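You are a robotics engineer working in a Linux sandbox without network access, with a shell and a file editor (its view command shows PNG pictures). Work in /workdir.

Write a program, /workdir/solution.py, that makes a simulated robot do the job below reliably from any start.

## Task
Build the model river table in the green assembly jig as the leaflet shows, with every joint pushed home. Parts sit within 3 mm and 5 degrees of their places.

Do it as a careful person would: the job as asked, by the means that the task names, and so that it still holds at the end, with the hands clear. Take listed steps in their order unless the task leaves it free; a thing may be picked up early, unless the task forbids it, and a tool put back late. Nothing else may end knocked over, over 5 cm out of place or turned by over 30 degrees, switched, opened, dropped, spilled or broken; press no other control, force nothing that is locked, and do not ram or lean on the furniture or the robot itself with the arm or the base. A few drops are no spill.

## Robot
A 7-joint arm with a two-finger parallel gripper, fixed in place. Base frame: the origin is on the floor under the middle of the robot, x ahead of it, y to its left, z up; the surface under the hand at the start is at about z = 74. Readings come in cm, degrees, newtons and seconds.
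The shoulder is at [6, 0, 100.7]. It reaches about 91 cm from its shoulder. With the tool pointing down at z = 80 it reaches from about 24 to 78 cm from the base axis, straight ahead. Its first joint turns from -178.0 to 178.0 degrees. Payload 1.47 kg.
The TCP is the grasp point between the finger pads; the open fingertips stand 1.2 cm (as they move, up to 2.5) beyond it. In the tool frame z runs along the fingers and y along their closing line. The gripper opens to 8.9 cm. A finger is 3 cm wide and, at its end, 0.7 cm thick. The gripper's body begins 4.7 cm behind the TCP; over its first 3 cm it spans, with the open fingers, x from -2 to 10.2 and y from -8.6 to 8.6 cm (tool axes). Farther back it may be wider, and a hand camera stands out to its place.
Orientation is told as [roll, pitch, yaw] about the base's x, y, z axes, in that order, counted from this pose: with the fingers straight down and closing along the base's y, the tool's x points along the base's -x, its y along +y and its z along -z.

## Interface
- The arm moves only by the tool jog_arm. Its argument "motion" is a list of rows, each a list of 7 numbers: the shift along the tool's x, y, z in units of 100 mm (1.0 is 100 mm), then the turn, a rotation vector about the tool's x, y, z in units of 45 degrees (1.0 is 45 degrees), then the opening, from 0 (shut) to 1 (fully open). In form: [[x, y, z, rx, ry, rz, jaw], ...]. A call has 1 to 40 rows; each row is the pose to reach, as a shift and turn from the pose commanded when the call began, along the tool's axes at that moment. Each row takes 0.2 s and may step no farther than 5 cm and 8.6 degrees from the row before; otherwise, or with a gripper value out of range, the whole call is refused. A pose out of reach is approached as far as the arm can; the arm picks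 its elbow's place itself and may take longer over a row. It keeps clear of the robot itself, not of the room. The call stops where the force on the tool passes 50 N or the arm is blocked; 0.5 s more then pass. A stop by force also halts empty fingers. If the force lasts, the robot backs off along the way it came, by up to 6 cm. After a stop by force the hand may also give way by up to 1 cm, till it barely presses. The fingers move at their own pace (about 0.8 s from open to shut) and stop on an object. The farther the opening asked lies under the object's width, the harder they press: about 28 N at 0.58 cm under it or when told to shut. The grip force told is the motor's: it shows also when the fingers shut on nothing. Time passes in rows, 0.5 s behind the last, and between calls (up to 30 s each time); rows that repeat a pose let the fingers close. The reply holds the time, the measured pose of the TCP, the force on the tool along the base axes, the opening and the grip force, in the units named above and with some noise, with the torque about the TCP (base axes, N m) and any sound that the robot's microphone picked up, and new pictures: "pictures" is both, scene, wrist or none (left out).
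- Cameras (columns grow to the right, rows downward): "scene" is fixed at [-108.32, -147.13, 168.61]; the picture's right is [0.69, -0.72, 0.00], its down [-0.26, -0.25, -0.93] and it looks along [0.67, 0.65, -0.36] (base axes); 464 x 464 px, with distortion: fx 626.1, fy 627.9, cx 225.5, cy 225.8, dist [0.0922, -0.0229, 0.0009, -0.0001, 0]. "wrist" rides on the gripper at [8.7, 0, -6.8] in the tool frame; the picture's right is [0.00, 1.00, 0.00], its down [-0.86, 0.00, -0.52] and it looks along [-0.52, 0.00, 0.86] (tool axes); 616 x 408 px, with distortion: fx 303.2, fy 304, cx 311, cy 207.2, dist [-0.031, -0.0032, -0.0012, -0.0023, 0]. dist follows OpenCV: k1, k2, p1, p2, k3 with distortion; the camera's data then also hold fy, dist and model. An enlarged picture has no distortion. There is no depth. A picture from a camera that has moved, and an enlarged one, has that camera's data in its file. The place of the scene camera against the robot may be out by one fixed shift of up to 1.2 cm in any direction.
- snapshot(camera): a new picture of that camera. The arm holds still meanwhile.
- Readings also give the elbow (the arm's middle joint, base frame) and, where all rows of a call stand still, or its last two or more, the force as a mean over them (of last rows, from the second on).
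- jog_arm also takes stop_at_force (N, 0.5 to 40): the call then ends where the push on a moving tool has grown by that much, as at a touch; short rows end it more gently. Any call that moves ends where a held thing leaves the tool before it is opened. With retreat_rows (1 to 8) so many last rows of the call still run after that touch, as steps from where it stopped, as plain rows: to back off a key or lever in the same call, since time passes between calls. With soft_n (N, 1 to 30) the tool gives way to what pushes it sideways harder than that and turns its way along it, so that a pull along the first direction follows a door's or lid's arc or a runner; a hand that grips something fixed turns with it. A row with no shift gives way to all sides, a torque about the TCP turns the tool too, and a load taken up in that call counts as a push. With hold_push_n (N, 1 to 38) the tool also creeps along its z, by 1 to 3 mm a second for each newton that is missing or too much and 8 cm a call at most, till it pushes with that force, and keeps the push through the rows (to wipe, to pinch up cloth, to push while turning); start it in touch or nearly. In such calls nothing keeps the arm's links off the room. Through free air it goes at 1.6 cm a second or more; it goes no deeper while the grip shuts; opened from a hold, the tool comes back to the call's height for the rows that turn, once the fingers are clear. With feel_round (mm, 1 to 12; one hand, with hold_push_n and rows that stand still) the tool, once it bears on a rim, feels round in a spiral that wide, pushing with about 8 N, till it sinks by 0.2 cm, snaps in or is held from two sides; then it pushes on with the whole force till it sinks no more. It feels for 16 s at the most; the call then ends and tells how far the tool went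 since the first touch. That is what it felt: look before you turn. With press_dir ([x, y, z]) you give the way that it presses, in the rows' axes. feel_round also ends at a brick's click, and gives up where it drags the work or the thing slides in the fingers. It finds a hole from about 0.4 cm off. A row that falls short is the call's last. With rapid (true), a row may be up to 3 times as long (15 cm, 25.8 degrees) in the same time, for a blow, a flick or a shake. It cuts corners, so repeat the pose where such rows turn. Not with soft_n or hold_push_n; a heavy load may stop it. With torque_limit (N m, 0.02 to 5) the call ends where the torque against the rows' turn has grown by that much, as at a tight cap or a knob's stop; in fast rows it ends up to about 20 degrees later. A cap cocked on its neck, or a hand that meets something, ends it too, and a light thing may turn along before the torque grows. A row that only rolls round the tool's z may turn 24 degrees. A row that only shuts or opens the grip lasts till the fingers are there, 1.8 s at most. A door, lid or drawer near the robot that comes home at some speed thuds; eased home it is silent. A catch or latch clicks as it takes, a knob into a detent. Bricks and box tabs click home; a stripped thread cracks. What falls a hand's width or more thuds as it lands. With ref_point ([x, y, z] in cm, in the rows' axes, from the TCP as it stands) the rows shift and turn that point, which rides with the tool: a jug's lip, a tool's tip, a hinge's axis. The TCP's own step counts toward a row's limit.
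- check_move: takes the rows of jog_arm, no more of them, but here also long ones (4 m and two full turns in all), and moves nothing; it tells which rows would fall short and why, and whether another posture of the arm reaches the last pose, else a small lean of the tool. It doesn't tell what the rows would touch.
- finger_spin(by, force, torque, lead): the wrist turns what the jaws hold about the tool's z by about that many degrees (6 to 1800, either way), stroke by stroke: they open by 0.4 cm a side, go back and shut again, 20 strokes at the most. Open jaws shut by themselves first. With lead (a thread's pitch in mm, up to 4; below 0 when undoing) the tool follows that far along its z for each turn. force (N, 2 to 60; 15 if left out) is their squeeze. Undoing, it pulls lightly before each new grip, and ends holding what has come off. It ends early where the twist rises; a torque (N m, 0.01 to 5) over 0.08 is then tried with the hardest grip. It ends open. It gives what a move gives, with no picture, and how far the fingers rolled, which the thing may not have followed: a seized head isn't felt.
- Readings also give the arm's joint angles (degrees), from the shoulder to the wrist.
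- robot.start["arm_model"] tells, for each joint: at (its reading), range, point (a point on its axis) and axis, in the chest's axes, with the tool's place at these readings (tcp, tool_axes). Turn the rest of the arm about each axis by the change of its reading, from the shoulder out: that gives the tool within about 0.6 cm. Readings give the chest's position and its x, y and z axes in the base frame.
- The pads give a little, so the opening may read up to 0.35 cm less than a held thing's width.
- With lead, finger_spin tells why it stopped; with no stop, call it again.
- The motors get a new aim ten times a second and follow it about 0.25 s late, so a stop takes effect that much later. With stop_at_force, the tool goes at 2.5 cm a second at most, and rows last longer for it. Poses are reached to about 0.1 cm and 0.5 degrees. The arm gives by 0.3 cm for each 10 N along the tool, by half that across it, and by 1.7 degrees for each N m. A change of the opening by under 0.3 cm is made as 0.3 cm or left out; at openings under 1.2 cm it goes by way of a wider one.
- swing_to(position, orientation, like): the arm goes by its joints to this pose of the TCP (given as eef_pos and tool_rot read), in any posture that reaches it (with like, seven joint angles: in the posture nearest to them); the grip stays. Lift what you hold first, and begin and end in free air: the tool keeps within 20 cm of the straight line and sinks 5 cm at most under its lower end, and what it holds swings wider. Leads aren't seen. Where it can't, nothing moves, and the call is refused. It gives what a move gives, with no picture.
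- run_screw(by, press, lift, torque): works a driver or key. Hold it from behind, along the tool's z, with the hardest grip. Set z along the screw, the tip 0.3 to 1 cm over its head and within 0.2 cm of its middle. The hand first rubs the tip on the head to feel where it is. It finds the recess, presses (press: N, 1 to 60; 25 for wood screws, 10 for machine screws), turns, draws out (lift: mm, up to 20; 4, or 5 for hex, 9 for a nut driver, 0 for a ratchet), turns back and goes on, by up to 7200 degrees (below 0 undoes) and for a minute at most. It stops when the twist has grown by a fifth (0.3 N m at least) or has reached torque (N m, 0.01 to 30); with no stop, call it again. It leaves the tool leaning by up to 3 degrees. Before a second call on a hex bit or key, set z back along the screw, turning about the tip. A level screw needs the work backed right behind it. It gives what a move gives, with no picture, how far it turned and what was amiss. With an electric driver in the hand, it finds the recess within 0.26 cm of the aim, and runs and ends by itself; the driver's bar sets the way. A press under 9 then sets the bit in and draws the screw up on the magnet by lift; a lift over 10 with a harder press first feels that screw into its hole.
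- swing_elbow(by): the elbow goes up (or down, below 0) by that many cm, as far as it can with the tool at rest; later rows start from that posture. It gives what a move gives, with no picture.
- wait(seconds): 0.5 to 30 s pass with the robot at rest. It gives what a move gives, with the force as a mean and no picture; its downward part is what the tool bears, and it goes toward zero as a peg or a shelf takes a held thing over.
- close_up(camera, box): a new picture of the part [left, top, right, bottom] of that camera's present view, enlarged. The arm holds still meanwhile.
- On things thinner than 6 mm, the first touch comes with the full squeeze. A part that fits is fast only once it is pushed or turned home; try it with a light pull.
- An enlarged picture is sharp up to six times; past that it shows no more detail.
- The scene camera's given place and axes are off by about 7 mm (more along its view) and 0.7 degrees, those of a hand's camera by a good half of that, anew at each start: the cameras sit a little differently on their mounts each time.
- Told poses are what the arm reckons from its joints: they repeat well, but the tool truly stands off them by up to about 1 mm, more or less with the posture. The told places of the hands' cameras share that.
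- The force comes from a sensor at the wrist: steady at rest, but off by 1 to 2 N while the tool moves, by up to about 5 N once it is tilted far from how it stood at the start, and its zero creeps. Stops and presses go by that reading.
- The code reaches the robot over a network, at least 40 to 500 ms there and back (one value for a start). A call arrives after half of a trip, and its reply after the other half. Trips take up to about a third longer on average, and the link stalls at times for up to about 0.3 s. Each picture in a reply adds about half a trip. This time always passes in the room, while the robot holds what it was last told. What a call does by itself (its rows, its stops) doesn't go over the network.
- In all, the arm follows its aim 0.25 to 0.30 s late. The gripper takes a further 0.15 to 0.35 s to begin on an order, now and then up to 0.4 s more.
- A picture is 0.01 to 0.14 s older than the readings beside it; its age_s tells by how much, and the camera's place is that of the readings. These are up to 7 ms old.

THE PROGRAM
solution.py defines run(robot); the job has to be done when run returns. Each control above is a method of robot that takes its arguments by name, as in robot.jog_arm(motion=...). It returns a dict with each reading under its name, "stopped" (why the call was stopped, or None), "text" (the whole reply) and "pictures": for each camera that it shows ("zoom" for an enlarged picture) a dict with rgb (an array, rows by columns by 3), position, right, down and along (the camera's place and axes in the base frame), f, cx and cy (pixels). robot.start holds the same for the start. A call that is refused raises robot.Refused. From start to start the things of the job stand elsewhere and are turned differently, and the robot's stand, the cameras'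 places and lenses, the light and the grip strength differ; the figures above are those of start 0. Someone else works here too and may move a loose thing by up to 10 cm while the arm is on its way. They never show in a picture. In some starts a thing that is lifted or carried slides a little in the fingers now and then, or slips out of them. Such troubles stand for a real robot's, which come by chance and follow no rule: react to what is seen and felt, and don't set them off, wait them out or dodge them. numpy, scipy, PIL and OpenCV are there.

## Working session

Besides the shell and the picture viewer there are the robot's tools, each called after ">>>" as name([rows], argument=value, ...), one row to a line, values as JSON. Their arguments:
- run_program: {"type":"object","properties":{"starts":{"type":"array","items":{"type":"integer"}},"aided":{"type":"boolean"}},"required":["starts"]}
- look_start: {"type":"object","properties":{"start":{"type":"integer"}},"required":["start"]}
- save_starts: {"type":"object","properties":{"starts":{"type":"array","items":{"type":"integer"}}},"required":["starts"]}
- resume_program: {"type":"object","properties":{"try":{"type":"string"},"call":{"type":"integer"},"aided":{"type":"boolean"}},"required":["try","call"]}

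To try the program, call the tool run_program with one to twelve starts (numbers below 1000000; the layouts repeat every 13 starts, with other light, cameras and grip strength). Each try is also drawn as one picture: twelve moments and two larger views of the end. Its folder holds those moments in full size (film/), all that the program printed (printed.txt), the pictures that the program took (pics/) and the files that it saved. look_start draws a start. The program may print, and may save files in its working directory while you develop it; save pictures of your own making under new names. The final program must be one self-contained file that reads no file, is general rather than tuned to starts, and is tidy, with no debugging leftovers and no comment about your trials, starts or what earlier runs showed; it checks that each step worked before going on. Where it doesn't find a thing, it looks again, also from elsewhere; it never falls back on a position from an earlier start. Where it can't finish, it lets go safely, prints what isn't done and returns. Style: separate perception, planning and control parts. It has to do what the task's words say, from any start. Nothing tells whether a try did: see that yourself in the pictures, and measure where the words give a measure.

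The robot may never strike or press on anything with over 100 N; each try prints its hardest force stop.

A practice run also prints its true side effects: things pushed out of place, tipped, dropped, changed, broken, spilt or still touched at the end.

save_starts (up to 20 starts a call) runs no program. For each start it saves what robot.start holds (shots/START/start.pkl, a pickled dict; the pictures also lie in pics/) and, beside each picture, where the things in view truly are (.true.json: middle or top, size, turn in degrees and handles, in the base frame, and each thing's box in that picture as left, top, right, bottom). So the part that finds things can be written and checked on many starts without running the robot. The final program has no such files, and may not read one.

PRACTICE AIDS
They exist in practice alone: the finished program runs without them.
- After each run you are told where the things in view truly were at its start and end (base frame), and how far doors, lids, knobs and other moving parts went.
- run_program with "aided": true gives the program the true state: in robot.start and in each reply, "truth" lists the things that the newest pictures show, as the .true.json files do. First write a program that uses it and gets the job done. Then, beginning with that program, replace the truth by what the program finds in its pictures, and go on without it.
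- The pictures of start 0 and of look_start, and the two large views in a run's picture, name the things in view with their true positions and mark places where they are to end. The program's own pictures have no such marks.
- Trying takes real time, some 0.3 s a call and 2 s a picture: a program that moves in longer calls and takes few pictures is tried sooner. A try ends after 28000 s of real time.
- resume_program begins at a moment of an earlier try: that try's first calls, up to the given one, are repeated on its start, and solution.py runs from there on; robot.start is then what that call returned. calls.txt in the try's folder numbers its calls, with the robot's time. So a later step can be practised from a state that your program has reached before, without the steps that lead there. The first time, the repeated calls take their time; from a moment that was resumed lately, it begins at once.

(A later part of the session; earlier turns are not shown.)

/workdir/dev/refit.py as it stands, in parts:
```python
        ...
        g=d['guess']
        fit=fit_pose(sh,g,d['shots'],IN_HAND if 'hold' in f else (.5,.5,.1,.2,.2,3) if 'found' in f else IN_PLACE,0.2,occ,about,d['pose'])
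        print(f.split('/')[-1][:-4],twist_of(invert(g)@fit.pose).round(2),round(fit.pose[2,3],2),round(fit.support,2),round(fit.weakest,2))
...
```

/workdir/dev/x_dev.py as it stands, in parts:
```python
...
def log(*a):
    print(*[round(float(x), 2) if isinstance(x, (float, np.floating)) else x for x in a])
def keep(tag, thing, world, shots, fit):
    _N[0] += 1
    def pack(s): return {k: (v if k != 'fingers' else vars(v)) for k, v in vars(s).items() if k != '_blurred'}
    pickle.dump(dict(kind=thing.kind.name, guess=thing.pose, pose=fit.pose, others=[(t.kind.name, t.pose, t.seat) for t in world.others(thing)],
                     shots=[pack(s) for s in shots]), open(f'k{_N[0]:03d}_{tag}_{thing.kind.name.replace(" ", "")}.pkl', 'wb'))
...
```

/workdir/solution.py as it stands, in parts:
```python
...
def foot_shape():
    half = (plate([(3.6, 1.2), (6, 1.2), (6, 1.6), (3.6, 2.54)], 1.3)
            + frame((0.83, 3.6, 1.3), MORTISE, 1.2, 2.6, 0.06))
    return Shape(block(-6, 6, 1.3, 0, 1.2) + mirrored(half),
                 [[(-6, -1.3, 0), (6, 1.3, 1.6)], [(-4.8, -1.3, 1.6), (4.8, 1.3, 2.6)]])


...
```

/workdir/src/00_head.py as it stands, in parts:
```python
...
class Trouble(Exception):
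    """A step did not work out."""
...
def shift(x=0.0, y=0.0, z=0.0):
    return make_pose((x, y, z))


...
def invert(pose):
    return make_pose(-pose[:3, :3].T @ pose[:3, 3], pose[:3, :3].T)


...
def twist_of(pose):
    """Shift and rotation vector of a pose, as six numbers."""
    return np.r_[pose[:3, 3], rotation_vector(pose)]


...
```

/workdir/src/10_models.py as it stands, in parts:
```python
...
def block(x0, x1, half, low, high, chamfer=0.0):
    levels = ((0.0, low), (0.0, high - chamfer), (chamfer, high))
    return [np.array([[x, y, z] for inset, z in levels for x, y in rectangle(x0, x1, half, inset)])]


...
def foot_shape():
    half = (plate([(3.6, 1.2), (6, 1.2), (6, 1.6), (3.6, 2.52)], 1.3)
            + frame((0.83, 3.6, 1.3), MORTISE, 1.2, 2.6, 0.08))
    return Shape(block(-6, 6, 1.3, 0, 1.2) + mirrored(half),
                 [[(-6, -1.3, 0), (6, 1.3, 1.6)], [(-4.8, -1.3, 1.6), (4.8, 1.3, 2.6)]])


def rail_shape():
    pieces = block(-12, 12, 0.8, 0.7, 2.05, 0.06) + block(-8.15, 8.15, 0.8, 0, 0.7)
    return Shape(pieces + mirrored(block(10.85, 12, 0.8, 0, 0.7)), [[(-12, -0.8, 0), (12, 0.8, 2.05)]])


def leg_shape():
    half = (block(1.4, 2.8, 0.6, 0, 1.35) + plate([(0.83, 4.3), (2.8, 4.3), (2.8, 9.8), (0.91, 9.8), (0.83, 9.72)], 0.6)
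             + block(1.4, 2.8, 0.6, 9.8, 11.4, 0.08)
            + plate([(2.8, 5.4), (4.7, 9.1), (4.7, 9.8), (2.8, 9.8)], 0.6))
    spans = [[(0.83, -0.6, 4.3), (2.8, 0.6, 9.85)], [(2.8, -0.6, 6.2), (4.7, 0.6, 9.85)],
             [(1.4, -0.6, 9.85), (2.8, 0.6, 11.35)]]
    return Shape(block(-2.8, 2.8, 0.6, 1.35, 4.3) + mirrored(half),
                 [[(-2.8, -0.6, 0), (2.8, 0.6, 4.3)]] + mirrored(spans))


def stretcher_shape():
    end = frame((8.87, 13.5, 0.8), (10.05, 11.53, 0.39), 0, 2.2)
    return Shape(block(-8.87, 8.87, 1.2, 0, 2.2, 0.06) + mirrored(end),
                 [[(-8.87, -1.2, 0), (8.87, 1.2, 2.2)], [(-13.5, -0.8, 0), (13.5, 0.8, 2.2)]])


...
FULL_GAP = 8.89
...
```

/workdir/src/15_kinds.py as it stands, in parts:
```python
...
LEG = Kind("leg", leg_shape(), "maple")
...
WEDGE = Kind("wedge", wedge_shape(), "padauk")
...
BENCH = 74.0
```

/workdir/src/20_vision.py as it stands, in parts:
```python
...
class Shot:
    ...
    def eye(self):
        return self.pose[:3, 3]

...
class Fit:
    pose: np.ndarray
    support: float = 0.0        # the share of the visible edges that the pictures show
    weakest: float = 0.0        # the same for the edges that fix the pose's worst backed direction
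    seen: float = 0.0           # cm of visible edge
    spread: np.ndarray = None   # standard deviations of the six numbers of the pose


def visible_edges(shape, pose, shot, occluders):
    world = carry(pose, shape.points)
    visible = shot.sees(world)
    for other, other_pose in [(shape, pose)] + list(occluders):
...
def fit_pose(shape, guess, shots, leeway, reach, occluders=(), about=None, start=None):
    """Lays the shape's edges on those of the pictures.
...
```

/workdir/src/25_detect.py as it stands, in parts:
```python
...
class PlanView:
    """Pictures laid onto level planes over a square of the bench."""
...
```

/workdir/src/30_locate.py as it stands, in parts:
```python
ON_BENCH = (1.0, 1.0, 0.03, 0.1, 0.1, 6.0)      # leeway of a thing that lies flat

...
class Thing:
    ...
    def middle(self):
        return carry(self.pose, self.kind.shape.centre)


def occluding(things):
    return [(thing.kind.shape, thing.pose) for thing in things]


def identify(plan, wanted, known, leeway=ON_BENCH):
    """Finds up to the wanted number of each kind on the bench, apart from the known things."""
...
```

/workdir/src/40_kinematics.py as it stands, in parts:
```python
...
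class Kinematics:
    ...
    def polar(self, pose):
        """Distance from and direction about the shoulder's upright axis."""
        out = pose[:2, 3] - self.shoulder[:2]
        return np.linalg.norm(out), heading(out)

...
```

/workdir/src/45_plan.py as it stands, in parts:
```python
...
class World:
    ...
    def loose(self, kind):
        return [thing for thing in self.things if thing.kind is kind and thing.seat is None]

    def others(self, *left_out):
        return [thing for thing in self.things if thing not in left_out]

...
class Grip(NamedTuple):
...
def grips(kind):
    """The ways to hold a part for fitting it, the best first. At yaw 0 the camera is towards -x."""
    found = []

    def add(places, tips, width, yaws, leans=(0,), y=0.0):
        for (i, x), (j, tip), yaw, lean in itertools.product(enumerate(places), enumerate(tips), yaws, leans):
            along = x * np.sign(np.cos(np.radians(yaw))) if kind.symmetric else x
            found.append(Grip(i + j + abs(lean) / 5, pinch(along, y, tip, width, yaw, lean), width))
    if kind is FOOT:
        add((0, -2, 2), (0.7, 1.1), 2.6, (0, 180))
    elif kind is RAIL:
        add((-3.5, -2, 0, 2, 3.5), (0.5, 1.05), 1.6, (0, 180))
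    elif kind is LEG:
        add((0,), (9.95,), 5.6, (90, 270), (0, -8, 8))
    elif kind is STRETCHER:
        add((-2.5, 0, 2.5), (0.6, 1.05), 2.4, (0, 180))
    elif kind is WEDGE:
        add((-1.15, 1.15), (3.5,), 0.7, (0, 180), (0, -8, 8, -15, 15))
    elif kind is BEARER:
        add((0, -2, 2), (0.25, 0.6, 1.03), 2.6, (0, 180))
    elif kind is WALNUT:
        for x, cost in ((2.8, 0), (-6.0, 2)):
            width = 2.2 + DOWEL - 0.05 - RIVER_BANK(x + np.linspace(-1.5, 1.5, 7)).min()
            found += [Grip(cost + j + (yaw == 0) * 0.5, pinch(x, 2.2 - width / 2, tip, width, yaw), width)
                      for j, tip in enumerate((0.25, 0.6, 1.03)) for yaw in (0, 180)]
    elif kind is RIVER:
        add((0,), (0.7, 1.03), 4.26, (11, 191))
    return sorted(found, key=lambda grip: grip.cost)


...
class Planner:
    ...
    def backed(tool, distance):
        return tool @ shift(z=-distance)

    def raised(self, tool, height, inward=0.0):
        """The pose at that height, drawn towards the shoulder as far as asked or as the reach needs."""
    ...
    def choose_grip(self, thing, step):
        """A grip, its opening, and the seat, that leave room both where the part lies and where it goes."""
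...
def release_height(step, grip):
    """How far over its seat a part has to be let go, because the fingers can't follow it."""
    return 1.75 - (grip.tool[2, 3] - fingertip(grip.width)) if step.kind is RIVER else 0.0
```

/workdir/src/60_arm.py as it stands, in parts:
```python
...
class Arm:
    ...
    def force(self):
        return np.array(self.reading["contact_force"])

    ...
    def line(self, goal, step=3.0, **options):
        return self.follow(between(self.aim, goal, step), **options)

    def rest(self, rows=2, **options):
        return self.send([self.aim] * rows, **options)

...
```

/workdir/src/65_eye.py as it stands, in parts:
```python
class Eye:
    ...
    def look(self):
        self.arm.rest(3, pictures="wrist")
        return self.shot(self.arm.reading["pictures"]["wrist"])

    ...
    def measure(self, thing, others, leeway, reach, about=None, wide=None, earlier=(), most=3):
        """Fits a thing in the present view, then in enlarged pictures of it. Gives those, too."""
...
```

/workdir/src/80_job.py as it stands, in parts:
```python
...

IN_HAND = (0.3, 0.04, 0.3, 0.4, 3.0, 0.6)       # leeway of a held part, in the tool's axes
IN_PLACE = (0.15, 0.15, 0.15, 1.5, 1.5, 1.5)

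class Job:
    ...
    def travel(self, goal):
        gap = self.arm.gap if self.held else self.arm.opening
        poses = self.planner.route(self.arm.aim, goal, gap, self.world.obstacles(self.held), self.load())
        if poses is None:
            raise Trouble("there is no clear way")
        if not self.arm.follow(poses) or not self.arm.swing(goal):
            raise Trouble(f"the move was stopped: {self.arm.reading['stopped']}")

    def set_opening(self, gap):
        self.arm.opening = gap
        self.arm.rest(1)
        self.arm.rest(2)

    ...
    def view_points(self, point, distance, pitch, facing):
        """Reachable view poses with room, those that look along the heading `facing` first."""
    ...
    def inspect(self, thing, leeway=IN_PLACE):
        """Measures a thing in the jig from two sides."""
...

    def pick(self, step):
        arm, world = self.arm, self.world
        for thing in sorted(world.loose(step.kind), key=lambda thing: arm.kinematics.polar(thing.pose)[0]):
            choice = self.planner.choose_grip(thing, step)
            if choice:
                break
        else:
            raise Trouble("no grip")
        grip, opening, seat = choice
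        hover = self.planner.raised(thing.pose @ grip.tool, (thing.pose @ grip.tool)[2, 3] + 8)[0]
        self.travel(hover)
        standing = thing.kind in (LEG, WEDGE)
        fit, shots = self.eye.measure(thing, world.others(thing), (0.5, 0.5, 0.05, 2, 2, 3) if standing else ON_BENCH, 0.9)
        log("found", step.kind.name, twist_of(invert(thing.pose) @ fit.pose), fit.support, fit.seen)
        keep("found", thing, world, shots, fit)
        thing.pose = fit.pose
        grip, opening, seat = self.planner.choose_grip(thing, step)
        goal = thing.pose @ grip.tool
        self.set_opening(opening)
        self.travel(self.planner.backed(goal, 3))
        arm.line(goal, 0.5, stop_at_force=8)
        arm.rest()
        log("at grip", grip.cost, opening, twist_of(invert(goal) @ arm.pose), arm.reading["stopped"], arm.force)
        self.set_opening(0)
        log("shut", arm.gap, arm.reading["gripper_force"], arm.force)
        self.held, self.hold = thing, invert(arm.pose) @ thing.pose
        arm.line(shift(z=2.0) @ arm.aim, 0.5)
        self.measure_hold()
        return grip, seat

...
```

```bash
cd /workdir; python3 - <<'EOF'
p='/workdir/src/10_models.py'; s=open(p).read()
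s=s.replace("MORTISE, 1.2, 2.6, 0.08))","MORTISE, 1.2, 2.6, 0.06))").replace("(3.6, 2.52)]","(3.6, 2.54)]")
s=s.replace("block(1.4, 2.8, 0.6, 9.8, 11.4, 0.08)","block(1.4, 2.8, 0.6, 9.8, 11.38, 0.05)")
s=s.replace("block(-8.87, 8.87, 1.2, 0, 2.2, 0.06)","block(-8.87, 8.87, 1.2, 0, 2.2)")
s=s.replace("block(-12, 12, 0.8, 0.7, 2.05, 0.06)","block(-12, 12, 0.8, 0.7, 2.05, 0.04)")
open(p,'w').write(s)
p='/workdir/src/30_locate.py'; s=open(p).read()
s=s.replace("ON_BENCH = (1.0, 1.0, 0.03, 0.1, 0.1, 6.0)","ON_BENCH = (1.0, 1.0, 0.08, 0.1, 0.1, 6.0)")
open(p,'w').write(s)
p='/workdir/src/20_vision.py'; s=open(p).read()
s=s.replace('''# standard deviations of the six numbers of the pose
''','''# standard deviations of the six numbers of the pose

    @property
    def sound(self):
        return self.support > 0.45 and self.weakest > 0.16
''')
open(p,'w').write(s)
p='/workdir/src/80_job.py'; s=open(p).read()
a=s.index('    def pick(self, step):')
s=s[:a]+'''    def search(self, thing):
        """Looks for a thing that is not where it was."""
        world, shots = self.world, []
        self.set_opening(FULL_GAP)
        point = np.r_[thing.middle[:2], BENCH]
        azimuth = self.arm.kinematics.polar(thing.pose)[1]
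        for facing in (azimuth + 100, azimuth + 260):
            pose = self.view_points(point, 40, 10, facing)
            if pose is not None:
                self.travel(pose)
                shots.append(self.eye.look())
        found = identify(PlanView(shots, self.eye.tint, point, 32), {thing.kind: 1}, world.others(thing))
        if not found:
            raise Trouble(f"the {thing.kind.name} is nowhere to be seen")
        log("moved by", twist_of(invert(thing.pose) @ found[0].pose))
        thing.pose = found[0].pose

    def pick(self, step):
        arm, world = self.arm, self.world
        for thing in sorted(world.loose(step.kind), key=lambda thing: arm.kinematics.polar(thing.pose)[0]):
            choice = self.planner.choose_grip(thing, step)
            if choice:
                break
        else:
            raise Trouble("no grip")
        grip, opening, seat = choice
        hover = self.planner.raised(thing.pose @ grip.tool, (thing.pose @ grip.tool)[2, 3] + 8)[0]
        self.travel(hover)
        leeway = (0.5, 0.5, 0.05, 2, 2, 3) if thing.kind in (LEG, WEDGE) else ON_BENCH
        fit, shots = self.eye.measure(thing, world.others(thing), leeway, 0.9)
        log("found", step.kind.name, twist_of(invert(thing.pose) @ fit.pose), fit.support, fit.weakest)
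        keep("found", thing, world, shots, fit)
        if not fit.sound:
            self.search(thing)
            return self.pick(step)
        thing.pose = fit.pose
        grip, opening, seat = self.planner.choose_grip(thing, step)
        goal = thing.pose @ grip.tool
        self.set_opening(opening)
        self.travel(self.planner.backed(goal, 3))
        arrived = arm.line(goal, 0.5, stop_at_force=8)
        fit = fit_pose(thing.kind.shape, thing.pose, [self.eye.look()], leeway, 0.4, occluding(world.others(thing)))
        log("at grip", grip.cost, opening, twist_of(invert(goal) @ arm.pose), arm.reading["stopped"], fit.support, fit.weakest, twist_of(invert(thing.pose) @ fit.pose))
        if not arrived or not fit.sound:
            arm.line(self.planner.backed(arm.aim, 5), 1.0)
            self.search(thing)
            return self.pick(step)
        self.set_opening(0)
        log("shut", arm.gap, arm.reading["gripper_force"], arm.force)
        self.held, self.hold = thing, invert(arm.pose) @ thing.pose
        arm.line(shift(z=2.0) @ arm.aim, 0.5)
        self.measure_hold()
        return grip, seat

    def measure_hold(self, wide=None):
        wide = wide or self.eye.look()
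        thing, about = self.held, invert(self.hold)
        thing.pose = wide.tool @ self.hold
        slid, shots = self.eye.measure(thing, self.world.others(thing), SLID_IN_HAND, 0.5, about, wide)
        kept = fit_pose(thing.kind.shape, thing.pose, shots, FIRM_IN_HAND, 0.2, occluding(self.world.others(thing)), about)
        fit = slid if slid.support > kept.support + 0.08 or not kept.sound else kept
        keep("hold", thing, self.world, shots, fit)
        log("hold", *[x for f in (kept, slid) for x in (twist_of(invert(wide.tool) @ f.pose @ about), f.support, f.weakest)], "SLID" * (fit is slid))
        thing.pose, self.hold = fit.pose, invert(wide.tool) @ fit.pose
        return fit

    def steer(self, goal):
        """Brings the held part to the pose, as closely as the arm's steps allow."""
        arm = self.arm
        arm.line(goal @ invert(self.hold), 1.0)
        arm.rest()
        log("steer", twist_of(invert(goal) @ arm.pose @ self.hold))

    def place(self, step, grip, seat):
        arm, world, thing = self.arm, self.world, self.held
        self.travel(world.target(step, seat, step.entry + 1.0) @ invert(self.hold))
        self.measure_hold()
        self.steer(world.target(step, seat, step.entry + 0.3))
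        low = release_height(step, grip)
        target = world.target(step, seat, low)

        def report(tag):
            extra = [line for line in arm.reading["text"].split("\\n") if not line.startswith(("time_s", "eef", "tool_rot", "contact", "wrist", "finger", "gripper", "joint", "elbow", "chest"))]
            arm.rest(3)
            log(tag, twist_of(invert(target) @ arm.pose @ self.hold), arm.force, arm.reading["wrist_torque"], arm.gap, extra)
        arm.line(shift(z=-0.25) @ target @ invert(self.hold), 0.2, stop_at_force=6)
        report("down")
        if (arm.pose @ self.hold)[2, 3] - target[2, 3] > 0.2:
            arm.rest(5, hold_push_n=10, feel_round=2)
            arm.aim = arm.pose
            report("felt")
            arm.line(shift(z=target[2, 3] - 0.25 - (arm.aim @ self.hold)[2, 3]) @ arm.aim, 0.2, stop_at_force=6)
            report("down")
        if not low:
            arm.rest(12, hold_push_n=20)
            report("pushed")
            arm.aim = shift(z=-arm.force[2] * 0.03) @ arm.pose
            arm.line(shift(z=arm.force[2] * 0.03 + 0.3) @ arm.aim, 0.1)
            report("pulled")
            arm.line(shift(z=-0.6) @ arm.aim, 0.1, stop_at_force=12)
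            report("pushed")
        self.measure_hold()
        self.set_opening(grip.width + 0.9)
        thing.pose, thing.seat, self.held = world.target(step, seat), seat, None
        arm.line(self.planner.backed(arm.aim, 5), 1.0)
        self.set_opening(FULL_GAP)
        fit = self.inspect(thing)
        thing.pose = fit.pose
        log("fitted", thing.kind.name, twist_of(invert(world.jig.pose) @ fit.pose @ invert(seat) @ world.jig.pose @ shift(*step.seat[:3, 3]))
            - np.r_[step.seat[:3, 3], 0, 0, 0], fit.support, fit.weakest)
'''
s=s.replace('''IN_HAND = (0.3, 0.04, 0.3, 0.4, 3.0, 0.6)       # leeway of a held part, in the tool's axes
''','''FIRM_IN_HAND = (0.06, 0.06, 0.04, 0.3, 0.2, 1.0)        # leeways of a held part, in the tool's axes
SLID_IN_HAND = (0.5, 0.1, 0.5, 0.5, 5.0, 1.5)
''')
open(p,'w').write(s)
p='/workdir/src/45_plan.py'; s=open(p).read()
s=s.replace("add((0,), (9.95,), 5.6","add((0,), (9.98,), 5.6")
open(p,'w').write(s)
EOF
sed -i 's/IN_HAND if/FIRM_IN_HAND if/' dev/refit.py; dev/build.sh dev/x_dev.py
```

```text
1387 solution.py
```

>>> run_program(starts=[11])

```text
start 11: the program ran to its end; ended at 1007 s after 729 calls; force stops 0; side effects: none; picture: runs/012_start11/film.png
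truly, at the start (base frame, cm): table foot middle [36.2, -40.1, 75.3], turned 88.0 degrees; table leg middle [57.3, -19.8, 80.5], turned -90.0 degrees; tusk wedge middle [57.3, -30.1, 77.4], turned -90.0 degrees; top bearer middle [42.6, -23.8, 75.6], turned 124.0 degrees; walnut top half middle [48.3, 25.2, 74.8], turned 0.0 degrees; table foot middle [28.5, -23.2, 75.3], turned 173.0 degrees; table leg middle [57.3, -24.8, 80.5], turned -90.0 degrees; tusk wedge middle [57.3, -34.5, 77.4], turned -90.0 degrees; top bearer middle [49.4, -45.1, 75.6], turned -135.0 degrees; walnut top half middle [48.3, 43.2, 74.8], turned 0.0 degrees; foot rail middle [36.3, 3.0, 75.0], turned -67.0 degrees; slotted stretcher middle [27.1, 13.6, 75.1], turned 96.0 degrees; resin river middle [48.3, 34.7, 74.8], turned 0.0 degrees; slotted block middle [57.3, -27.3, 75.0], turned -90.0 degrees; leaflet middle [76.7, 3.2, 87.3], turned -90.0 degrees
truly, at the end (base frame, cm): table foot middle [50.9, 12.8, 76.2], turned -90.0 degrees; table leg middle [50.8, -6.3, 81.9], turned -90.0 degrees; tusk wedge middle [50.8, -7.6, 83.0], turned 90.0 degrees; top bearer middle [50.8, -6.3, 87.6], turned -90.0 degrees; walnut top half middle [55.1, 3.2, 88.4], turned -91.0 degrees; table foot middle [50.9, -6.3, 76.2], turned -90.0 degrees; table leg middle [50.9, 12.7, 81.9], turned 90.0 degrees; top bearer middle [50.9, 12.7, 87.6], turned -90.0 degrees; walnut top half middle [46.6, 3.1, 88.4], turned 89.0 degrees; foot rail middle [50.9, 3.2, 76.4], turned 90.0 degrees; slotted stretcher middle [50.9, 3.3, 81.6], turned -90.0 degrees; resin river middle [50.9, 3.1, 88.4], turned 89.0 degrees; leaflet middle [76.7, 3.2, 87.3], turned -90.0 degrees; slotted block middle [57.3, -27.3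, 75.0], turned -90.0 degrees
-0.02 -0.02 -0.04 -0.01  0.08  0.5 ] 0.59 0.45 [-0.09 -0.01 -0.11 -0.16  1.19  0.85] 0.72 0.44 SLID
fitted walnut half [ 0.05  0.45 -0.24 10.05  2.6  -1.39] 0.31 0.12
==== step 11 walnut half t 857.4
found walnut half [ 0.12 -0.01 -0.1   0.   -0.05  0.19] 0.87 0.83
at grip 0.0 6.57 [ 0.01 -0.02  0.01 -0.02 -0.32  0.06] None 0.74 0.55 [ 0.03  0.    0.02 -0.    0.    0.03]
shut 4.95 27.8 [-0.2 -0.8  0.2]
hold [-0.    0.02 -0.03  0.05  0.    0.25] 0.93 0.87 [-0.    0.03 -0.06  0.01 -0.34  0.16] 0.92 0.79 
hold [-0.01  0.01 -0.01 -0.04  0.07  0.12] 0.86 0.61 [-0.   -0.    0.01 -0.13  0.34  0.18] 0.85 0.72 
steer [ 0.01  0.02  0.02 -0.26 -0.06  0.11]
down [ 0.02  0.    1.93 -0.26 -0.06  0.12] [-0.1  0.  -1.3] [0.07, -0.04, -0.01] 4.95 ["stopped in row 3: the force on the tool changed by as much as was asked; the commanded pose now lies on the row's line, as far along as the tool got"]
felt [ 0.03  0.05 -0.09 -0.36  0.24 -0.38] [-2.7  0.2  6.9] [-0.03, 0.04, 0.3] 4.95 ['mean force: [-2.12, -0.24, 5.58]', 'the tool went since the first touch: [-0.01, 0.03, -0.04]']
down [ 0.02  0.02 -0.09 -0.36  0.24 -0.28] [-4.1 -0.1  9.2] [-0.06, 0.03, 0.34] 4.95 []
pushed [ 0.   -0.03 -0.08 -0.26  0.54 -0.38] [-9.2 -0.5 19.2] [-0.19, 0.21, 0.3] 4.95 ['mean force: [-8.41, -0.41, 17.87]']
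pulled [-0.05  0.04 -0.07 -0.26  0.44 -0.68] [-0.2  1.   2.5] [-0.11, -0.07, 0.19] 4.95 []
pushed [-0.04  0.09 -0.06  0.14  0.44 -0.89] [0.5 0.3 0.4] [-0.07, -0.05, 0.13] 4.95 ["stopped in row 6: the force on the tool changed by as much as was asked; the commanded pose now lies on the row's line, as far along as the tool got"]
hold [-0.07  0.01 -0.05 -0.04  0.21  0.26] 0.87 0.71 [-0.13  0.01 -0.05 -0.05  0.74  0.28] 0.88 0.78 
fitted walnut half [ 0.09  0.01 -0.11 -0.37  0.09 -0.81] 0.56 0.36
==== step 12 river t 943.7
found river [ 0.08  0.01  0.01  0.   -0.01  0.03] 0.85 0.81
at grip 0.0 5.86 [0.02 0.03 0.03 0.08 0.03 0.06] None 0.83 0.66 [-0.01 -0.01 -0.04  0.01  0.01 -0.12]
shut 4.29 27.3 [ 0.4  0.4 -0.2]
hold [-0.03 -0.01  0.01 -0.06  0.03  0.09] 0.88 0.66 [-0.13 -0.    0.03  0.12  0.56 -0.14] 0.88 0.6 
hold [-0.03  0.01  0.01 -0.11  0.01  0.02] 0.82 0.54 [-0.08 -0.    0.03 -0.32  0.16 -0.05] 0.88 0.57 
steer [-0.02 -0.01  0.03  0.18 -0.12  0.13]
down [ 0.03  0.05 -0.16  0.18 -0.12  0.11] [-0.1  0.9 -0.2] [0.01, 0.05, 0.0] 4.29 []
hold [ 0.01  0.    0.02 -0.1   0.02 -0.  ] 0.9 0.68 [ 0.02 -0.01 -0.   -0.26  0.41 -0.15] 0.92 0.7 
fitted river [ 0.11  0.06 -0.08 -0.94  0.06 -0.84] 0.88 0.71
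```

```bash
cd /workdir; cut -c1-210 runs/012_start11/printed.txt | sed 's/  */ /g' | grep -v '^shut'
```

```text
calibration 24 [ 0.17 0.27 -0.02 0.12 -0.06 -0.12] [ 50.82 3.22 74.92 -0.04 -0.06 -90. ] [0.01 0.02 0.03]
==== step 0 foot t 89.8
found foot [-0.06 -0.02 0.01 0. 0.01 -0.13] 0.89 0.85
at grip 0.0 4.2 [-0.05 0.03 0.03 0.04 -0.02 -0.1 ] None 0.61 0.53 [-0.02 -0.05 0. -0. 0.02 -0.08]
hold [-0.01 0.02 -0.01 0. -0.02 0.23] 0.81 0.7 [-0. 0.02 -0.01 0.01 -0.02 0.23] 0.81 0.69 
hold [ 0. -0. 0. 0.01 0.02 0.03] 0.86 0.82 [ 0. -0. -0. 0.03 0.05 0.03] 0.87 0.82 
steer [-0.02 0.03 0.01 0.06 0.11 -0.05]
down [-0.07 0.01 -0.03 0.06 0.01 -0.05] [-0.8 -0.7 3.6] [0.02, 0.05, 0.01] 2.6 []
pushed [-0.1 0.01 -0.04 0.06 0.21 -0.05] [-8.5 0.4 19.1] [0.01, 0.14, -0.02] 2.6 ['mean force: [-8.21, 0.36, 18.66]']
pulled [-0.03 -0.04 -0.02 0.06 0.21 -0.05] [ 0.3 -0.7 2.5] [-0.01, -0.1, -0.01] 2.6 []
pushed [-0.04 -0.03 -0.02 0.06 0.21 -0.05] [-0.9 0. 0.3] [-0.02, -0.11, -0.01] 2.6 ["stopped in row 6: the force on the tool changed by as much as was asked; the commanded pose now lies on the row's line, 
hold [ 0.01 0. -0.02 0.01 -0.1 -0.14] 0.84 0.76 [ 0.01 0. -0.03 0.02 -0.18 -0.14] 0.84 0.77 
fitted foot [-0.01 -0.04 -0.06 -0.08 0.45 0.2 ] 0.83 0.71
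==== step 1 foot t 156.6
found foot [ 0.07 -0.07 0.01 0.01 0. 0. ] 0.82 0.72
at grip 0.0 4.2 [-0.06 0.01 0.01 -0.19 0.01 -0.08] None 0.66 0.57 [-0.03 0. 0.01 0. 0.01 0.03]
hold [-0.02 -0. -0.02 -0. 0.02 0.2 ] 0.8 0.58 [-0.02 -0. -0.02 -0. 0.05 0.21] 0.8 0.57 
hold [ 0.05 -0. 0.16 -0.01 0.13 -0.1 ] 0.81 0.76 [ 0.01 -0. 0.21 -0.02 0.04 -0.12] 0.84 0.8 
steer [ 0.01 0.01 -0.01 -0.05 0.12 0.02]
down [-0.07 -0.04 0.04 -0.15 0.12 0.02] [-0.6 0.2 0.1] [-0.01, -0.1, -0.01] 2.6 ["stopped in row 6: the force on the tool changed by as much as was asked; the commanded pose now lies on the row's line, as 
pushed [-0.12 -0.08 0.02 -0.15 0.32 -0.08] [-7. -1.7 19.7] [-0.05, 0.15, -0.05] 2.6 ['mean force: [-6.83, -1.86, 18.16]']
pulled [-0.08 -0.04 0.03 -0.15 0.32 0.02] [0.2 1. 2.6] [0.04, -0.15, 0.01] 2.6 []
pushed [-0.04 -0.01 0.04 -0.15 0.22 0.02] [-0.3 0.1 0.3] [0.02, -0.13, -0.01] 2.6 ["stopped in row 6: the force on the tool changed by as much as was asked; the commanded pose now lies on the row's line, a
hold [-0.02 0. 0.02 -0.02 -0.06 0. ] 0.84 0.83 [-0.03 0. 0.04 -0.04 -0.19 -0. ] 0.83 0.81 
fitted foot [ 0.03 -0.03 -0.01 0.08 -0.11 0.06] 0.88 0.76
==== step 2 foot rail t 223.7
found foot rail [-0.07 -0.03 0.04 -0. -0. 0. ] 0.94 0.88
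at grip 0.0 3.2 [-0. -0.01 0.01 0.12 0.1 -0.06] None 0.84 0.77 [-0.01 -0.03 -0.01 -0. 0.01 -0.02]
hold [ 0. 0. -0.01 0.01 -0. 0.11] 0.95 0.94 [ 0.01 0. -0.07 0.02 -0.44 0.15] 0.95 0.92 
hold [ 0. -0.01 -0.01 0.01 -0.04 -0.06] 0.75 0.56 [ 0.03 -0.01 -0.09 0. -1.29 -0.03] 0.88 0.64 SLID
steer [-0.01 0.04 0.03 0.29 -0.03 -0.03]
down [ 0.03 0.06 0.19 -0.01 -0.33 -0.2 ] [-0.7 0.4 1.2] [-0.27, -0.11, -0.02] 1.61 ["stopped in row 14: the force on the tool changed by as much as was asked; the commanded pose now lies on the row's line, 
pushed [-0.02 0.12 0.08 0.29 0.07 -0.01] [-7.6 -0.7 20.6] [-0.06, 0.14, -0.01] 1.61 ['mean force: [-7.49, -1.38, 18.11]']
pulled [ 0. 0. 0.09 0.19 0.07 -0.11] [0.8 0.4 2.7] [-0.04, -0.06, -0.02] 1.61 []
pushed [-0.02 0.01 0.09 0.09 0.07 -0.11] [-0.8 0.3 0.3] [-0.03, -0.05, -0.01] 1.61 ["stopped in row 6: the force on the tool changed by as much as was asked; the commanded pose now lies on the row's line,
hold [ 0.02 0. -0.02 -0. -0.04 0.01] 0.74 0.54 [ 0.04 0. -0.12 -0.01 -0.64 -0.02] 0.93 0.85 SLID
fitted foot rail [ 0.01 -0.05 -0.08 -0.54 0.02 -0.11] 0.97 0.45
==== step 3 leg t 292.3
found leg [ 0.06 -0.09 -0.04 -0. -0.01 0.01] 0.74 0.6
at grip 0.0 7.2 [ 0.03 0.01 -0.04 -0.11 0.1 -0. ] None 0.58 0.39 [ 0. 0.05 -0.04 0.12 0.26 0.38]
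hold [-0.02 0.01 0.02 0.02 -0.11 0.06] 0.74 0.62 [-0.02 0.01 0.03 0.03 -0.16 0.07] 0.74 0.6 
hold [ 0.01 0.01 0.01 -0.01 0.03 0.07] 0.71 0.58 [-0. 0.01 0.01 -0.01 0.06 0.06] 0.71 0.55 
steer [ 0.01 0.01 -0. 0.04 -0. -0.23]
down [ 0.06 0.01 0.01 0.14 -0. -0.33] [-1.4 0.4 3.3] [-0.01, 0.02, -0.01] 5.61 []
pushed [ 0.36 -0.04 -0.07 -0.06 -0.4 -0.33] [-5. 0.2 20. ] [0.0, 0.23, 0.0] 5.61 ['mean force: [-4.87, 0.67, 18.14]']
pulled [ 0.32 -0.04 -0.08 -0.06 -0.5 -0.33] [ 0.2 -0.1 3.6] [-0.08, -0.17, 0.0] 5.61 []
pushed [ 0.34 -0.03 -0.09 -0.06 -0.4 -0.33] [-3. 0.2 12.7] [-0.02, 0.01, 0.0] 5.61 []
hold [-0.04 0.02 -0.03 -0.73 -0.04 0.49] 0.66 0.53 [ 0. -0.01 -0.07 -1.02 -0.22 0.27] 0.76 0.68 SLID
fitted leg [-0.02 0.04 -0.02 -0.15 0.12 -0.01] 0.63 0.47
==== step 4 leg t 352.3
found leg [ 0.06 -0.07 -0.03 0.06 -0.14 -0.08] 0.72 0.59
at grip 0.0 7.2 [-0.02 -0.01 -0.03 0.16 -0.04 0.11] None 0.54 0.42 [ 0.04 -0.01 -0.02 -0.04 -0.04 -0.05]
hold [-0.01 -0.02 0.01 -0.04 -0.01 0.26] 0.72 0.63 [-0.01 -0.02 0.01 -0.05 0.01 0.27] 0.72 0.61 
hold [ 0.15 -0.03 0.04 -0.03 0.14 -0.22] 0.48 0.29 [-0.02 -0.01 0.58 0.19 -0.11 -0.08] 0.69 0.51 SLID
steer [ 0.03 -0.06 -0.04 0.02 -0.3 0.08]
down [-0.02 -0.06 0. 0.02 -0.2 0.08] [-1.4 0.1 4.2] [-0.06, 0.02, -0.02] 5.61 []
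pushed [-0.4 -0.23 -0.34 -0.18 0.39 0.08] [-4.4 0. 19.5] [0.03, 0.19, -0.04] 5.61 ['mean force: [-3.5, -0.06, 16.99]']
pulled [-0.33 -0.15 -0.34 -0.28 0.49 0.08] [0.4 0.7 5.7] [0.08, -0.22, -0.02] 5.61 []
pushed [-0.38 -0.14 -0.33 0.02 0.4 0.08] [-2.8 -0.3 16. ] [-0.11, 0.08, -0.04] 5.61 []
hold [-0.15 -0.04 -0.04 0.66 -0.19 -0.27] 0.41 0.2 [ 0.01 0.04 -0.34 1.34 -0.62 0.02] 0.75 0.6 SLID
fitted leg [-0.03 0.06 0.03 0.09 -0.07 -0.07] 0.7 0.51
==== step 5 stretcher t 415.2
found stretcher [ 0.04 -0.07 -0.01 0. 0.01 -0.01] 0.95 0.67
at grip 0.0 4.0 [ 0. -0.01 0.04 0.1 -0.01 -0.11] None 0.87 0.6 [-0.01 0.02 -0.01 0.01 -0. 0.02]
hold [-0.02 -0.02 -0. 0.02 0.03 -0.02] 0.96 0.79 [-0.02 -0.01 -0.01 0.05 0.23 -0.01] 0.95 0.64 
hold [-0. -0. -0.01 0.01 0.01 0.06] 0.88 0.79 [ 0. -0. -0.02 0.01 0.08 0.06] 0.87 0.65 
steer [ 0.02 0.03 -0.01 0.06 0.02 -0.15]
down [ 0.02 0.02 0.05 0.06 0.02 -0.06] [-0.3 0. 0. ] [0.04, -0.04, -0.01] 2.4 ["stopped in row 39: the force on the tool changed by as much as was asked; the commanded pose now lies on the row's line, as
pushed [-0. 0.11 0.02 -0.04 0.02 -0.06] [-6.6 0.1 18.6] [-0.04, 0.18, -0.04] 2.4 ['mean force: [-6.72, 0.01, 17.98]']
pulled [-0.08 0.01 0.05 0.06 0.12 -0.06] [ 0. -0.4 0.1] [0.11, -0.06, -0.04] 2.4 []
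pushed [-0.03 0.04 0.05 0.06 0.02 0.04] [-0.4 0. -0.4] [0.05, -0.04, -0.01] 2.4 ["stopped in row 6: the force on the tool changed by as much as was asked; the commanded pose now lies on the row's line, a
hold [ 0.01 0. -0.01 0.03 -0. 0.01] 0.95 0.71 [ 0.01 0. -0.02 0.08 -0.01 0.01] 0.95 0.65 
fitted stretcher [-0.11 0.02 -0.04 -1.27 -0.07 0.11] 0.91 0.55
==== step 6 wedge t 493.3
found wedge [ 0.05 0.05 -0. 0.08 -0.28 -0.05] 0.91 0.72
at grip 1.6 2.3 [ 0. 0.04 0. 0.28 -0.02 0.03] None 0.72 0.5 [ 0.04 -0.07 -0.01 -0.97 -0.28 -0.64]
hold [-0. 0.02 0. -0.06 -0.01 -0.03] 0.88 0.85 [-0.06 0.02 0.07 -0.06 -0.09 -0.03] 0.87 0.72 
hold [-0. -0.01 0. 0.02 -0.01 0. ] 0.78 0.65 [-0.07 -0.01 0.08 0.03 -0.17 -0.01] 0.82 0.59 
steer [ 0.03 -0.02 -0.01 0.03 0.03 0.06]
down [ 0.06 -0.03 0.33 -0.07 0.03 0.15] [-0.4 -0.3 0.1] [0.14, -0.05, -0.04] 0.68 ["stopped in row 19: the force on the tool changed by as much as was asked; the commanded pose now lies on the row's line, a
felt [-0.01 -0.07 -0.32 0.03 -0.17 1.56] [ 0.1 -1.6 5.5] [-0.09, -0.03, -0.11] 0.68 ['mean force: [-1.62, -1.87, 7.11]', 'the tool went since the first touch: [0.05, -0.07, -0.6]']
down [ 0.01 -0.07 -0.31 0.13 -0.17 0.67] [-0.4 -2.7 5.5] [-0.15, -0.01, 0.01] 0.68 []
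pushed [-0.15 -0.14 -0.46 0.13 -0.17 0.57] [-5. -4.9 19.2] [-0.07, 0.23, 0.03] 0.68 ['mean force: [-4.8, -4.22, 18.11]']
pulled [-0.06 -0.08 -0.35 0.13 0.13 0.57] [-0.2 -4.4 5.5] [-0.29, 0.0, -0.03] 0.73 []
pushed [-0.12 -0.11 -0.33 0.42 0.13 0.61] [-1.4 0.1 2.4] [-0.04, 0.04, -0.01] 0.68 ["stopped in row 6: the force on the tool changed by as much as was asked; the commanded pose now lies on the row's line, 
hold [-0.01 -0. -0.01 0. -0.01 0. ] 0.5 0.66 [ 0.11 0. 0.02 -0. -2.38 0.01] 0.9 0.82 SLID
fitted wedge [-0.09 0.14 -0.32 0.53 0.89 -0.2 ] 0.5 0.34
==== step 7 wedge t 581.8
found wedge [ 0.04 0.07 -0. 0.12 -0.09 -0.04] 0.88 0.75
at grip 1.6 2.3 [ 0.01 0.02 -0.01 0.11 0.09 -0.06] None 0.74 0.64 [-0.04 -0.09 -0.01 -0.94 -0.07 -0.17]
hold [-0. -0.01 0. 0.02 -0.01 0.01] 0.73 0.68 [-0.07 -0.01 0.08 0.03 -0.2 0. ] 0.83 0.72 SLID
hold [-0. 0.01 -0. -0.02 0. -0.01] 0.95 0.88 [-0.06 0.01 0.03 -0.03 0.4 -0. ] 0.95 0.73 
steer [ 0. 0.01 -0.02 0.09 -0.22 -0.04]
down [ 0.16 0.06 -0.06 -0.01 -0.32 -0.25] [-0.9 -2.8 3.7] [-0.29, -0.01, -0.02] 0.68 []
pushed [-0.3 0.24 -0.67 0.29 0.28 -0.02] [-4.5 2.2 19.1] [-0.1, 0.21, -0.08] 0.73 ['mean force: [-3.84, 0.43, 17.13]']
pulled [-0.17 0.09 -0.65 0.19 0.69 0.17] [-0.1 2.7 3.6] [0.19, -0.01, -0.01] 0.68 []
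pushed [-0.24 0.17 -0.69 0.29 0.28 -0.02] [-2.1 2.3 12.5] [-0.09, 0.07, -0.05] 0.68 []
hold [ 0. 0. 0. 0. 0. -0.] 0.37 0.58 [ 0.08 0. 0.09 0. 0.21 -0. ] 0.89 0.8 SLID
fitted wedge [-0.09 0.01 -0.31 -0.46 -0.48 0.12] 0.45 0.27
==== step 8 bearer t 651.0
found bearer [ 0. -0.06 -0.02 0. 0. -0.05] 0.64 0.57
at grip 0.0 4.2 [-0.04 0.05 -0.02 0.07 0.1 0.12] None 0.55 0.51 [-0. -0.02 0.01 0. 0.01 -0.07]
hold [-0.03 0.03 -0.01 0. 0.02 0.16] 0.63 0.54 [-0.03 0.03 -0.02 0.01 0.05 0.16] 0.64 0.54 
hold [0.01 0.01 0. 0. 0.03 0.04] 0.63 0.5 [0.01 0.01 0. 0.01 0.07 0.03] 0.63 0.5 
steer [ 0.02 -0.04 -0.01 -0.1 -0.17 -0.06]
down [-0.06 -0.01 -0.02 -0.1 -0.17 -0.06] [-1.4 0.2 3.8] [0.0, 0.02, -0.02] 2.6 []
pushed [-0.32 0.03 -0.11 -0.1 0.43 -0.06] [-3. 0.7 19.5] [-0.02, 0.1, -0.02] 2.6 ['mean force: [-3.75, 0.62, 17.93]']
pulled [-0.27 0.01 -0.08 -0. 0.53 -0.06] [0.2 0.1 5.1] [-0.03, -0.21, -0.02] 2.6 []
pushed [-0.33 0.02 -0.1 -0. 0.43 -0.06] [-2.4 0.3 14.5] [-0.01, 0.04, -0.02] 2.6 []
hold [ 0.06 0.02 -0. -0.02 -0.12 -0.11] 0.43 0.2 [ 0.07 0.01 -0.05 0.01 -2.03 0.04] 0.66 0.52 SLID
fitted bearer [-0.05 0.11 -0.05 -0.06 1.1 -0.01] 0.82 0.7
==== step 9 bearer t 724.5
found bearer [-0.1 0.02 -0.02 0. -0. -0.04] 0.69 0.64
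at grip 0.0 4.2 [-0. -0.03 -0.04 -0.04 -0.12 -0.01] None 0.55 0.5 [ 0.01 0. 0. 0.01 0.01 -0.05]
hold [ 0.01 -0.04 0. -0.05 0.02 0.34] 0.68 0.6 [ 0.01 -0.05 -0. -0.11 0.06 0.35] 0.69 0.61 
hold [ 0. -0. -0. -0.05 -0.04 -0.06] 0.65 0.54 [ 0. -0. 0. -0.09 -0.07 -0.06] 0.65 0.54 
steer [ 0.03 0.04 0.02 0.19 0.09 -0.01]
down [-0.03 -0.01 -0.01 0.19 -0.01 -0.11] [-1.2 -0.2 3.7] [0.02, 0.1, -0.04] 2.6 []
pushed [-0.39 -0.13 -0.09 0.09 0.68 -0.11] [-3.7 -1. 20.5] [-0.03, 0.14, -0.04] 2.6 ['mean force: [-3.91, -0.88, 17.96]']
pulled [-0.27 -0.05 -0.06 0.09 0.78 -0.01] [1. 0. 5.1] [0.1, -0.22, -0.02] 2.6 []
pushed [-0.36 -0.07 -0.08 -0.01 0.68 -0.11] [-2.2 0. 15.4] [0.02, -0.01, -0.04] 2.6 []
hold [ 0.07 0.01 -0.01 0.01 -0.07 -0.4 ] 0.43 0.21 [ 0.08 -0.01 -0.06 -0.08 -2.3 -0.1 ] 0.66 0.51 SLID
fitted bearer [-0.05 0.12 0.01 0.03 -0.97 0.24] 0.81 0.75
==== step 10 walnut half t 790.7
found walnut half [ 0.09 -0.01 -0.09 0. -0.02 0.08] 0.86 0.79
at grip 0.0 6.57 [ 0.04 0.01 -0.01 0. 0.22 -0.07] None 0.71 0.54 [ 0.02 -0.02 -0.01 -0. 0. 0.04]
hold [ 0.01 0.04 0. 0.03 -0.03 0.21] 0.94 0.78 [ 0.01 0.04 -0. 0.1 -0.09 0.2 ] 0.93 0.67 
hold [-0. -0. 0. -0.04 0.08 0.09] 0.93 0.81 [-0. -0. 0.01 -0.08 0.34 0.13] 0.92 0.71 
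steer [ 0. 0.04 0.03 -0.23 0.02 0.04]
down [ 0.02 0.05 -0.06 -0.23 0.02 0.05] [ 0.5 -0.1 2.2] [-0.02, 0.06, -0.02] 4.95 []
pushed [-0.01 0.53 -0.44 0.37 0.43 0.25] [ 3.2 -0.9 18. ] [0.25, 0.33, 0.08] 4.99 ['mean force: [2.45, -0.66, 15.12]']
pulled [-0.01 0.34 -0.4 0.37 0.23 -0.05] [ 3.1 -0.4 6.1] [0.14, -0.07, -0.04] 4.99 []
pushed [-0.01 0.5 -0.47 -0.03 0.42 0.15] [ 1.9 -0.8 15.1] [0.23, 0.4, 0.05] 4.99 []
hold [-0.02 -0.02 -0.04 -0.01 0.08 0.5 ] 0.59 0.45 [-0.09 -0.01 -0.11 -0.16 1.19 0.85] 0.72 0.44 SLID
fitted walnut half [ 0.05 0.45 -0.24 10.05 2.6 -1.39] 0.31 0.12
==== step 11 walnut half t 857.4
found walnut half [ 0.12 -0.01 -0.1 0. -0.05 0.19] 0.87 0.83
at grip 0.0 6.57 [ 0.01 -0.02 0.01 -0.02 -0.32 0.06] None 0.74 0.55 [ 0.03 0. 0.02 -0. 0. 0.03]
hold [-0. 0.02 -0.03 0.05 0. 0.25] 0.93 0.87 [-0. 0.03 -0.06 0.01 -0.34 0.16] 0.92 0.79 
hold [-0.01 0.01 -0.01 -0.04 0.07 0.12] 0.86 0.61 [-0. -0. 0.01 -0.13 0.34 0.18] 0.85 0.72 
steer [ 0.01 0.02 0.02 -0.26 -0.06 0.11]
down [ 0.02 0. 1.93 -0.26 -0.06 0.12] [-0.1 0. -1.3] [0.07, -0.04, -0.01] 4.95 ["stopped in row 3: the force on the tool changed by as much as was asked; the commanded pose now lies on the row's line, as
felt [ 0.03 0.05 -0.09 -0.36 0.24 -0.38] [-2.7 0.2 6.9] [-0.03, 0.04, 0.3] 4.95 ['mean force: [-2.12, -0.24, 5.58]', 'the tool went since the first touch: [-0.01, 0.03, -0.04]']
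down [ 0.02 0.02 -0.09 -0.36 0.24 -0.28] [-4.1 -0.1 9.2] [-0.06, 0.03, 0.34] 4.95 []
pushed [ 0. -0.03 -0.08 -0.26 0.54 -0.38] [-9.2 -0.5 19.2] [-0.19, 0.21, 0.3] 4.95 ['mean force: [-8.41, -0.41, 17.87]']
pulled [-0.05 0.04 -0.07 -0.26 0.44 -0.68] [-0.2 1. 2.5] [-0.11, -0.07, 0.19] 4.95 []
pushed [-0.04 0.09 -0.06 0.14 0.44 -0.89] [0.5 0.3 0.4] [-0.07, -0.05, 0.13] 4.95 ["stopped in row 6: the force on the tool changed by as much as was asked; the commanded pose now lies on the row's line, as 
hold [-0.07 0.01 -0.05 -0.04 0.21 0.26] 0.87 0.71 [-0.13 0.01 -0.05 -0.05 0.74 0.28] 0.88 0.78 
fitted walnut half [ 0.09 0.01 -0.11 -0.37 0.09 -0.81] 0.56 0.36
==== step 12 river t 943.7
found river [ 0.08 0.01 0.01 0. -0.01 0.03] 0.85 0.81
at grip 0.0 5.86 [0.02 0.03 0.03 0.08 0.03 0.06] None 0.83 0.66 [-0.01 -0.01 -0.04 0.01 0.01 -0.12]
hold [-0.03 -0.01 0.01 -0.06 0.03 0.09] 0.88 0.66 [-0.13 -0. 0.03 0.12 0.56 -0.14] 0.88 0.6 
hold [-0.03 0.01 0.01 -0.11 0.01 0.02] 0.82 0.54 [-0.08 -0. 0.03 -0.32 0.16 -0.05] 0.88 0.57 
steer [-0.02 -0.01 0.03 0.18 -0.12 0.13]
down [ 0.03 0.05 -0.16 0.18 -0.12 0.11] [-0.1 0.9 -0.2] [0.01, 0.05, 0.0] 4.29 []
hold [ 0.01 0. 0.02 -0.1 0.02 -0. ] 0.9 0.68 [ 0.02 -0.01 -0. -0.26 0.41 -0.15] 0.92 0.7 
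fitted river [ 0.11 0.06 -0.08 -0.94 0.06 -0.84] 0.88 0.71
```

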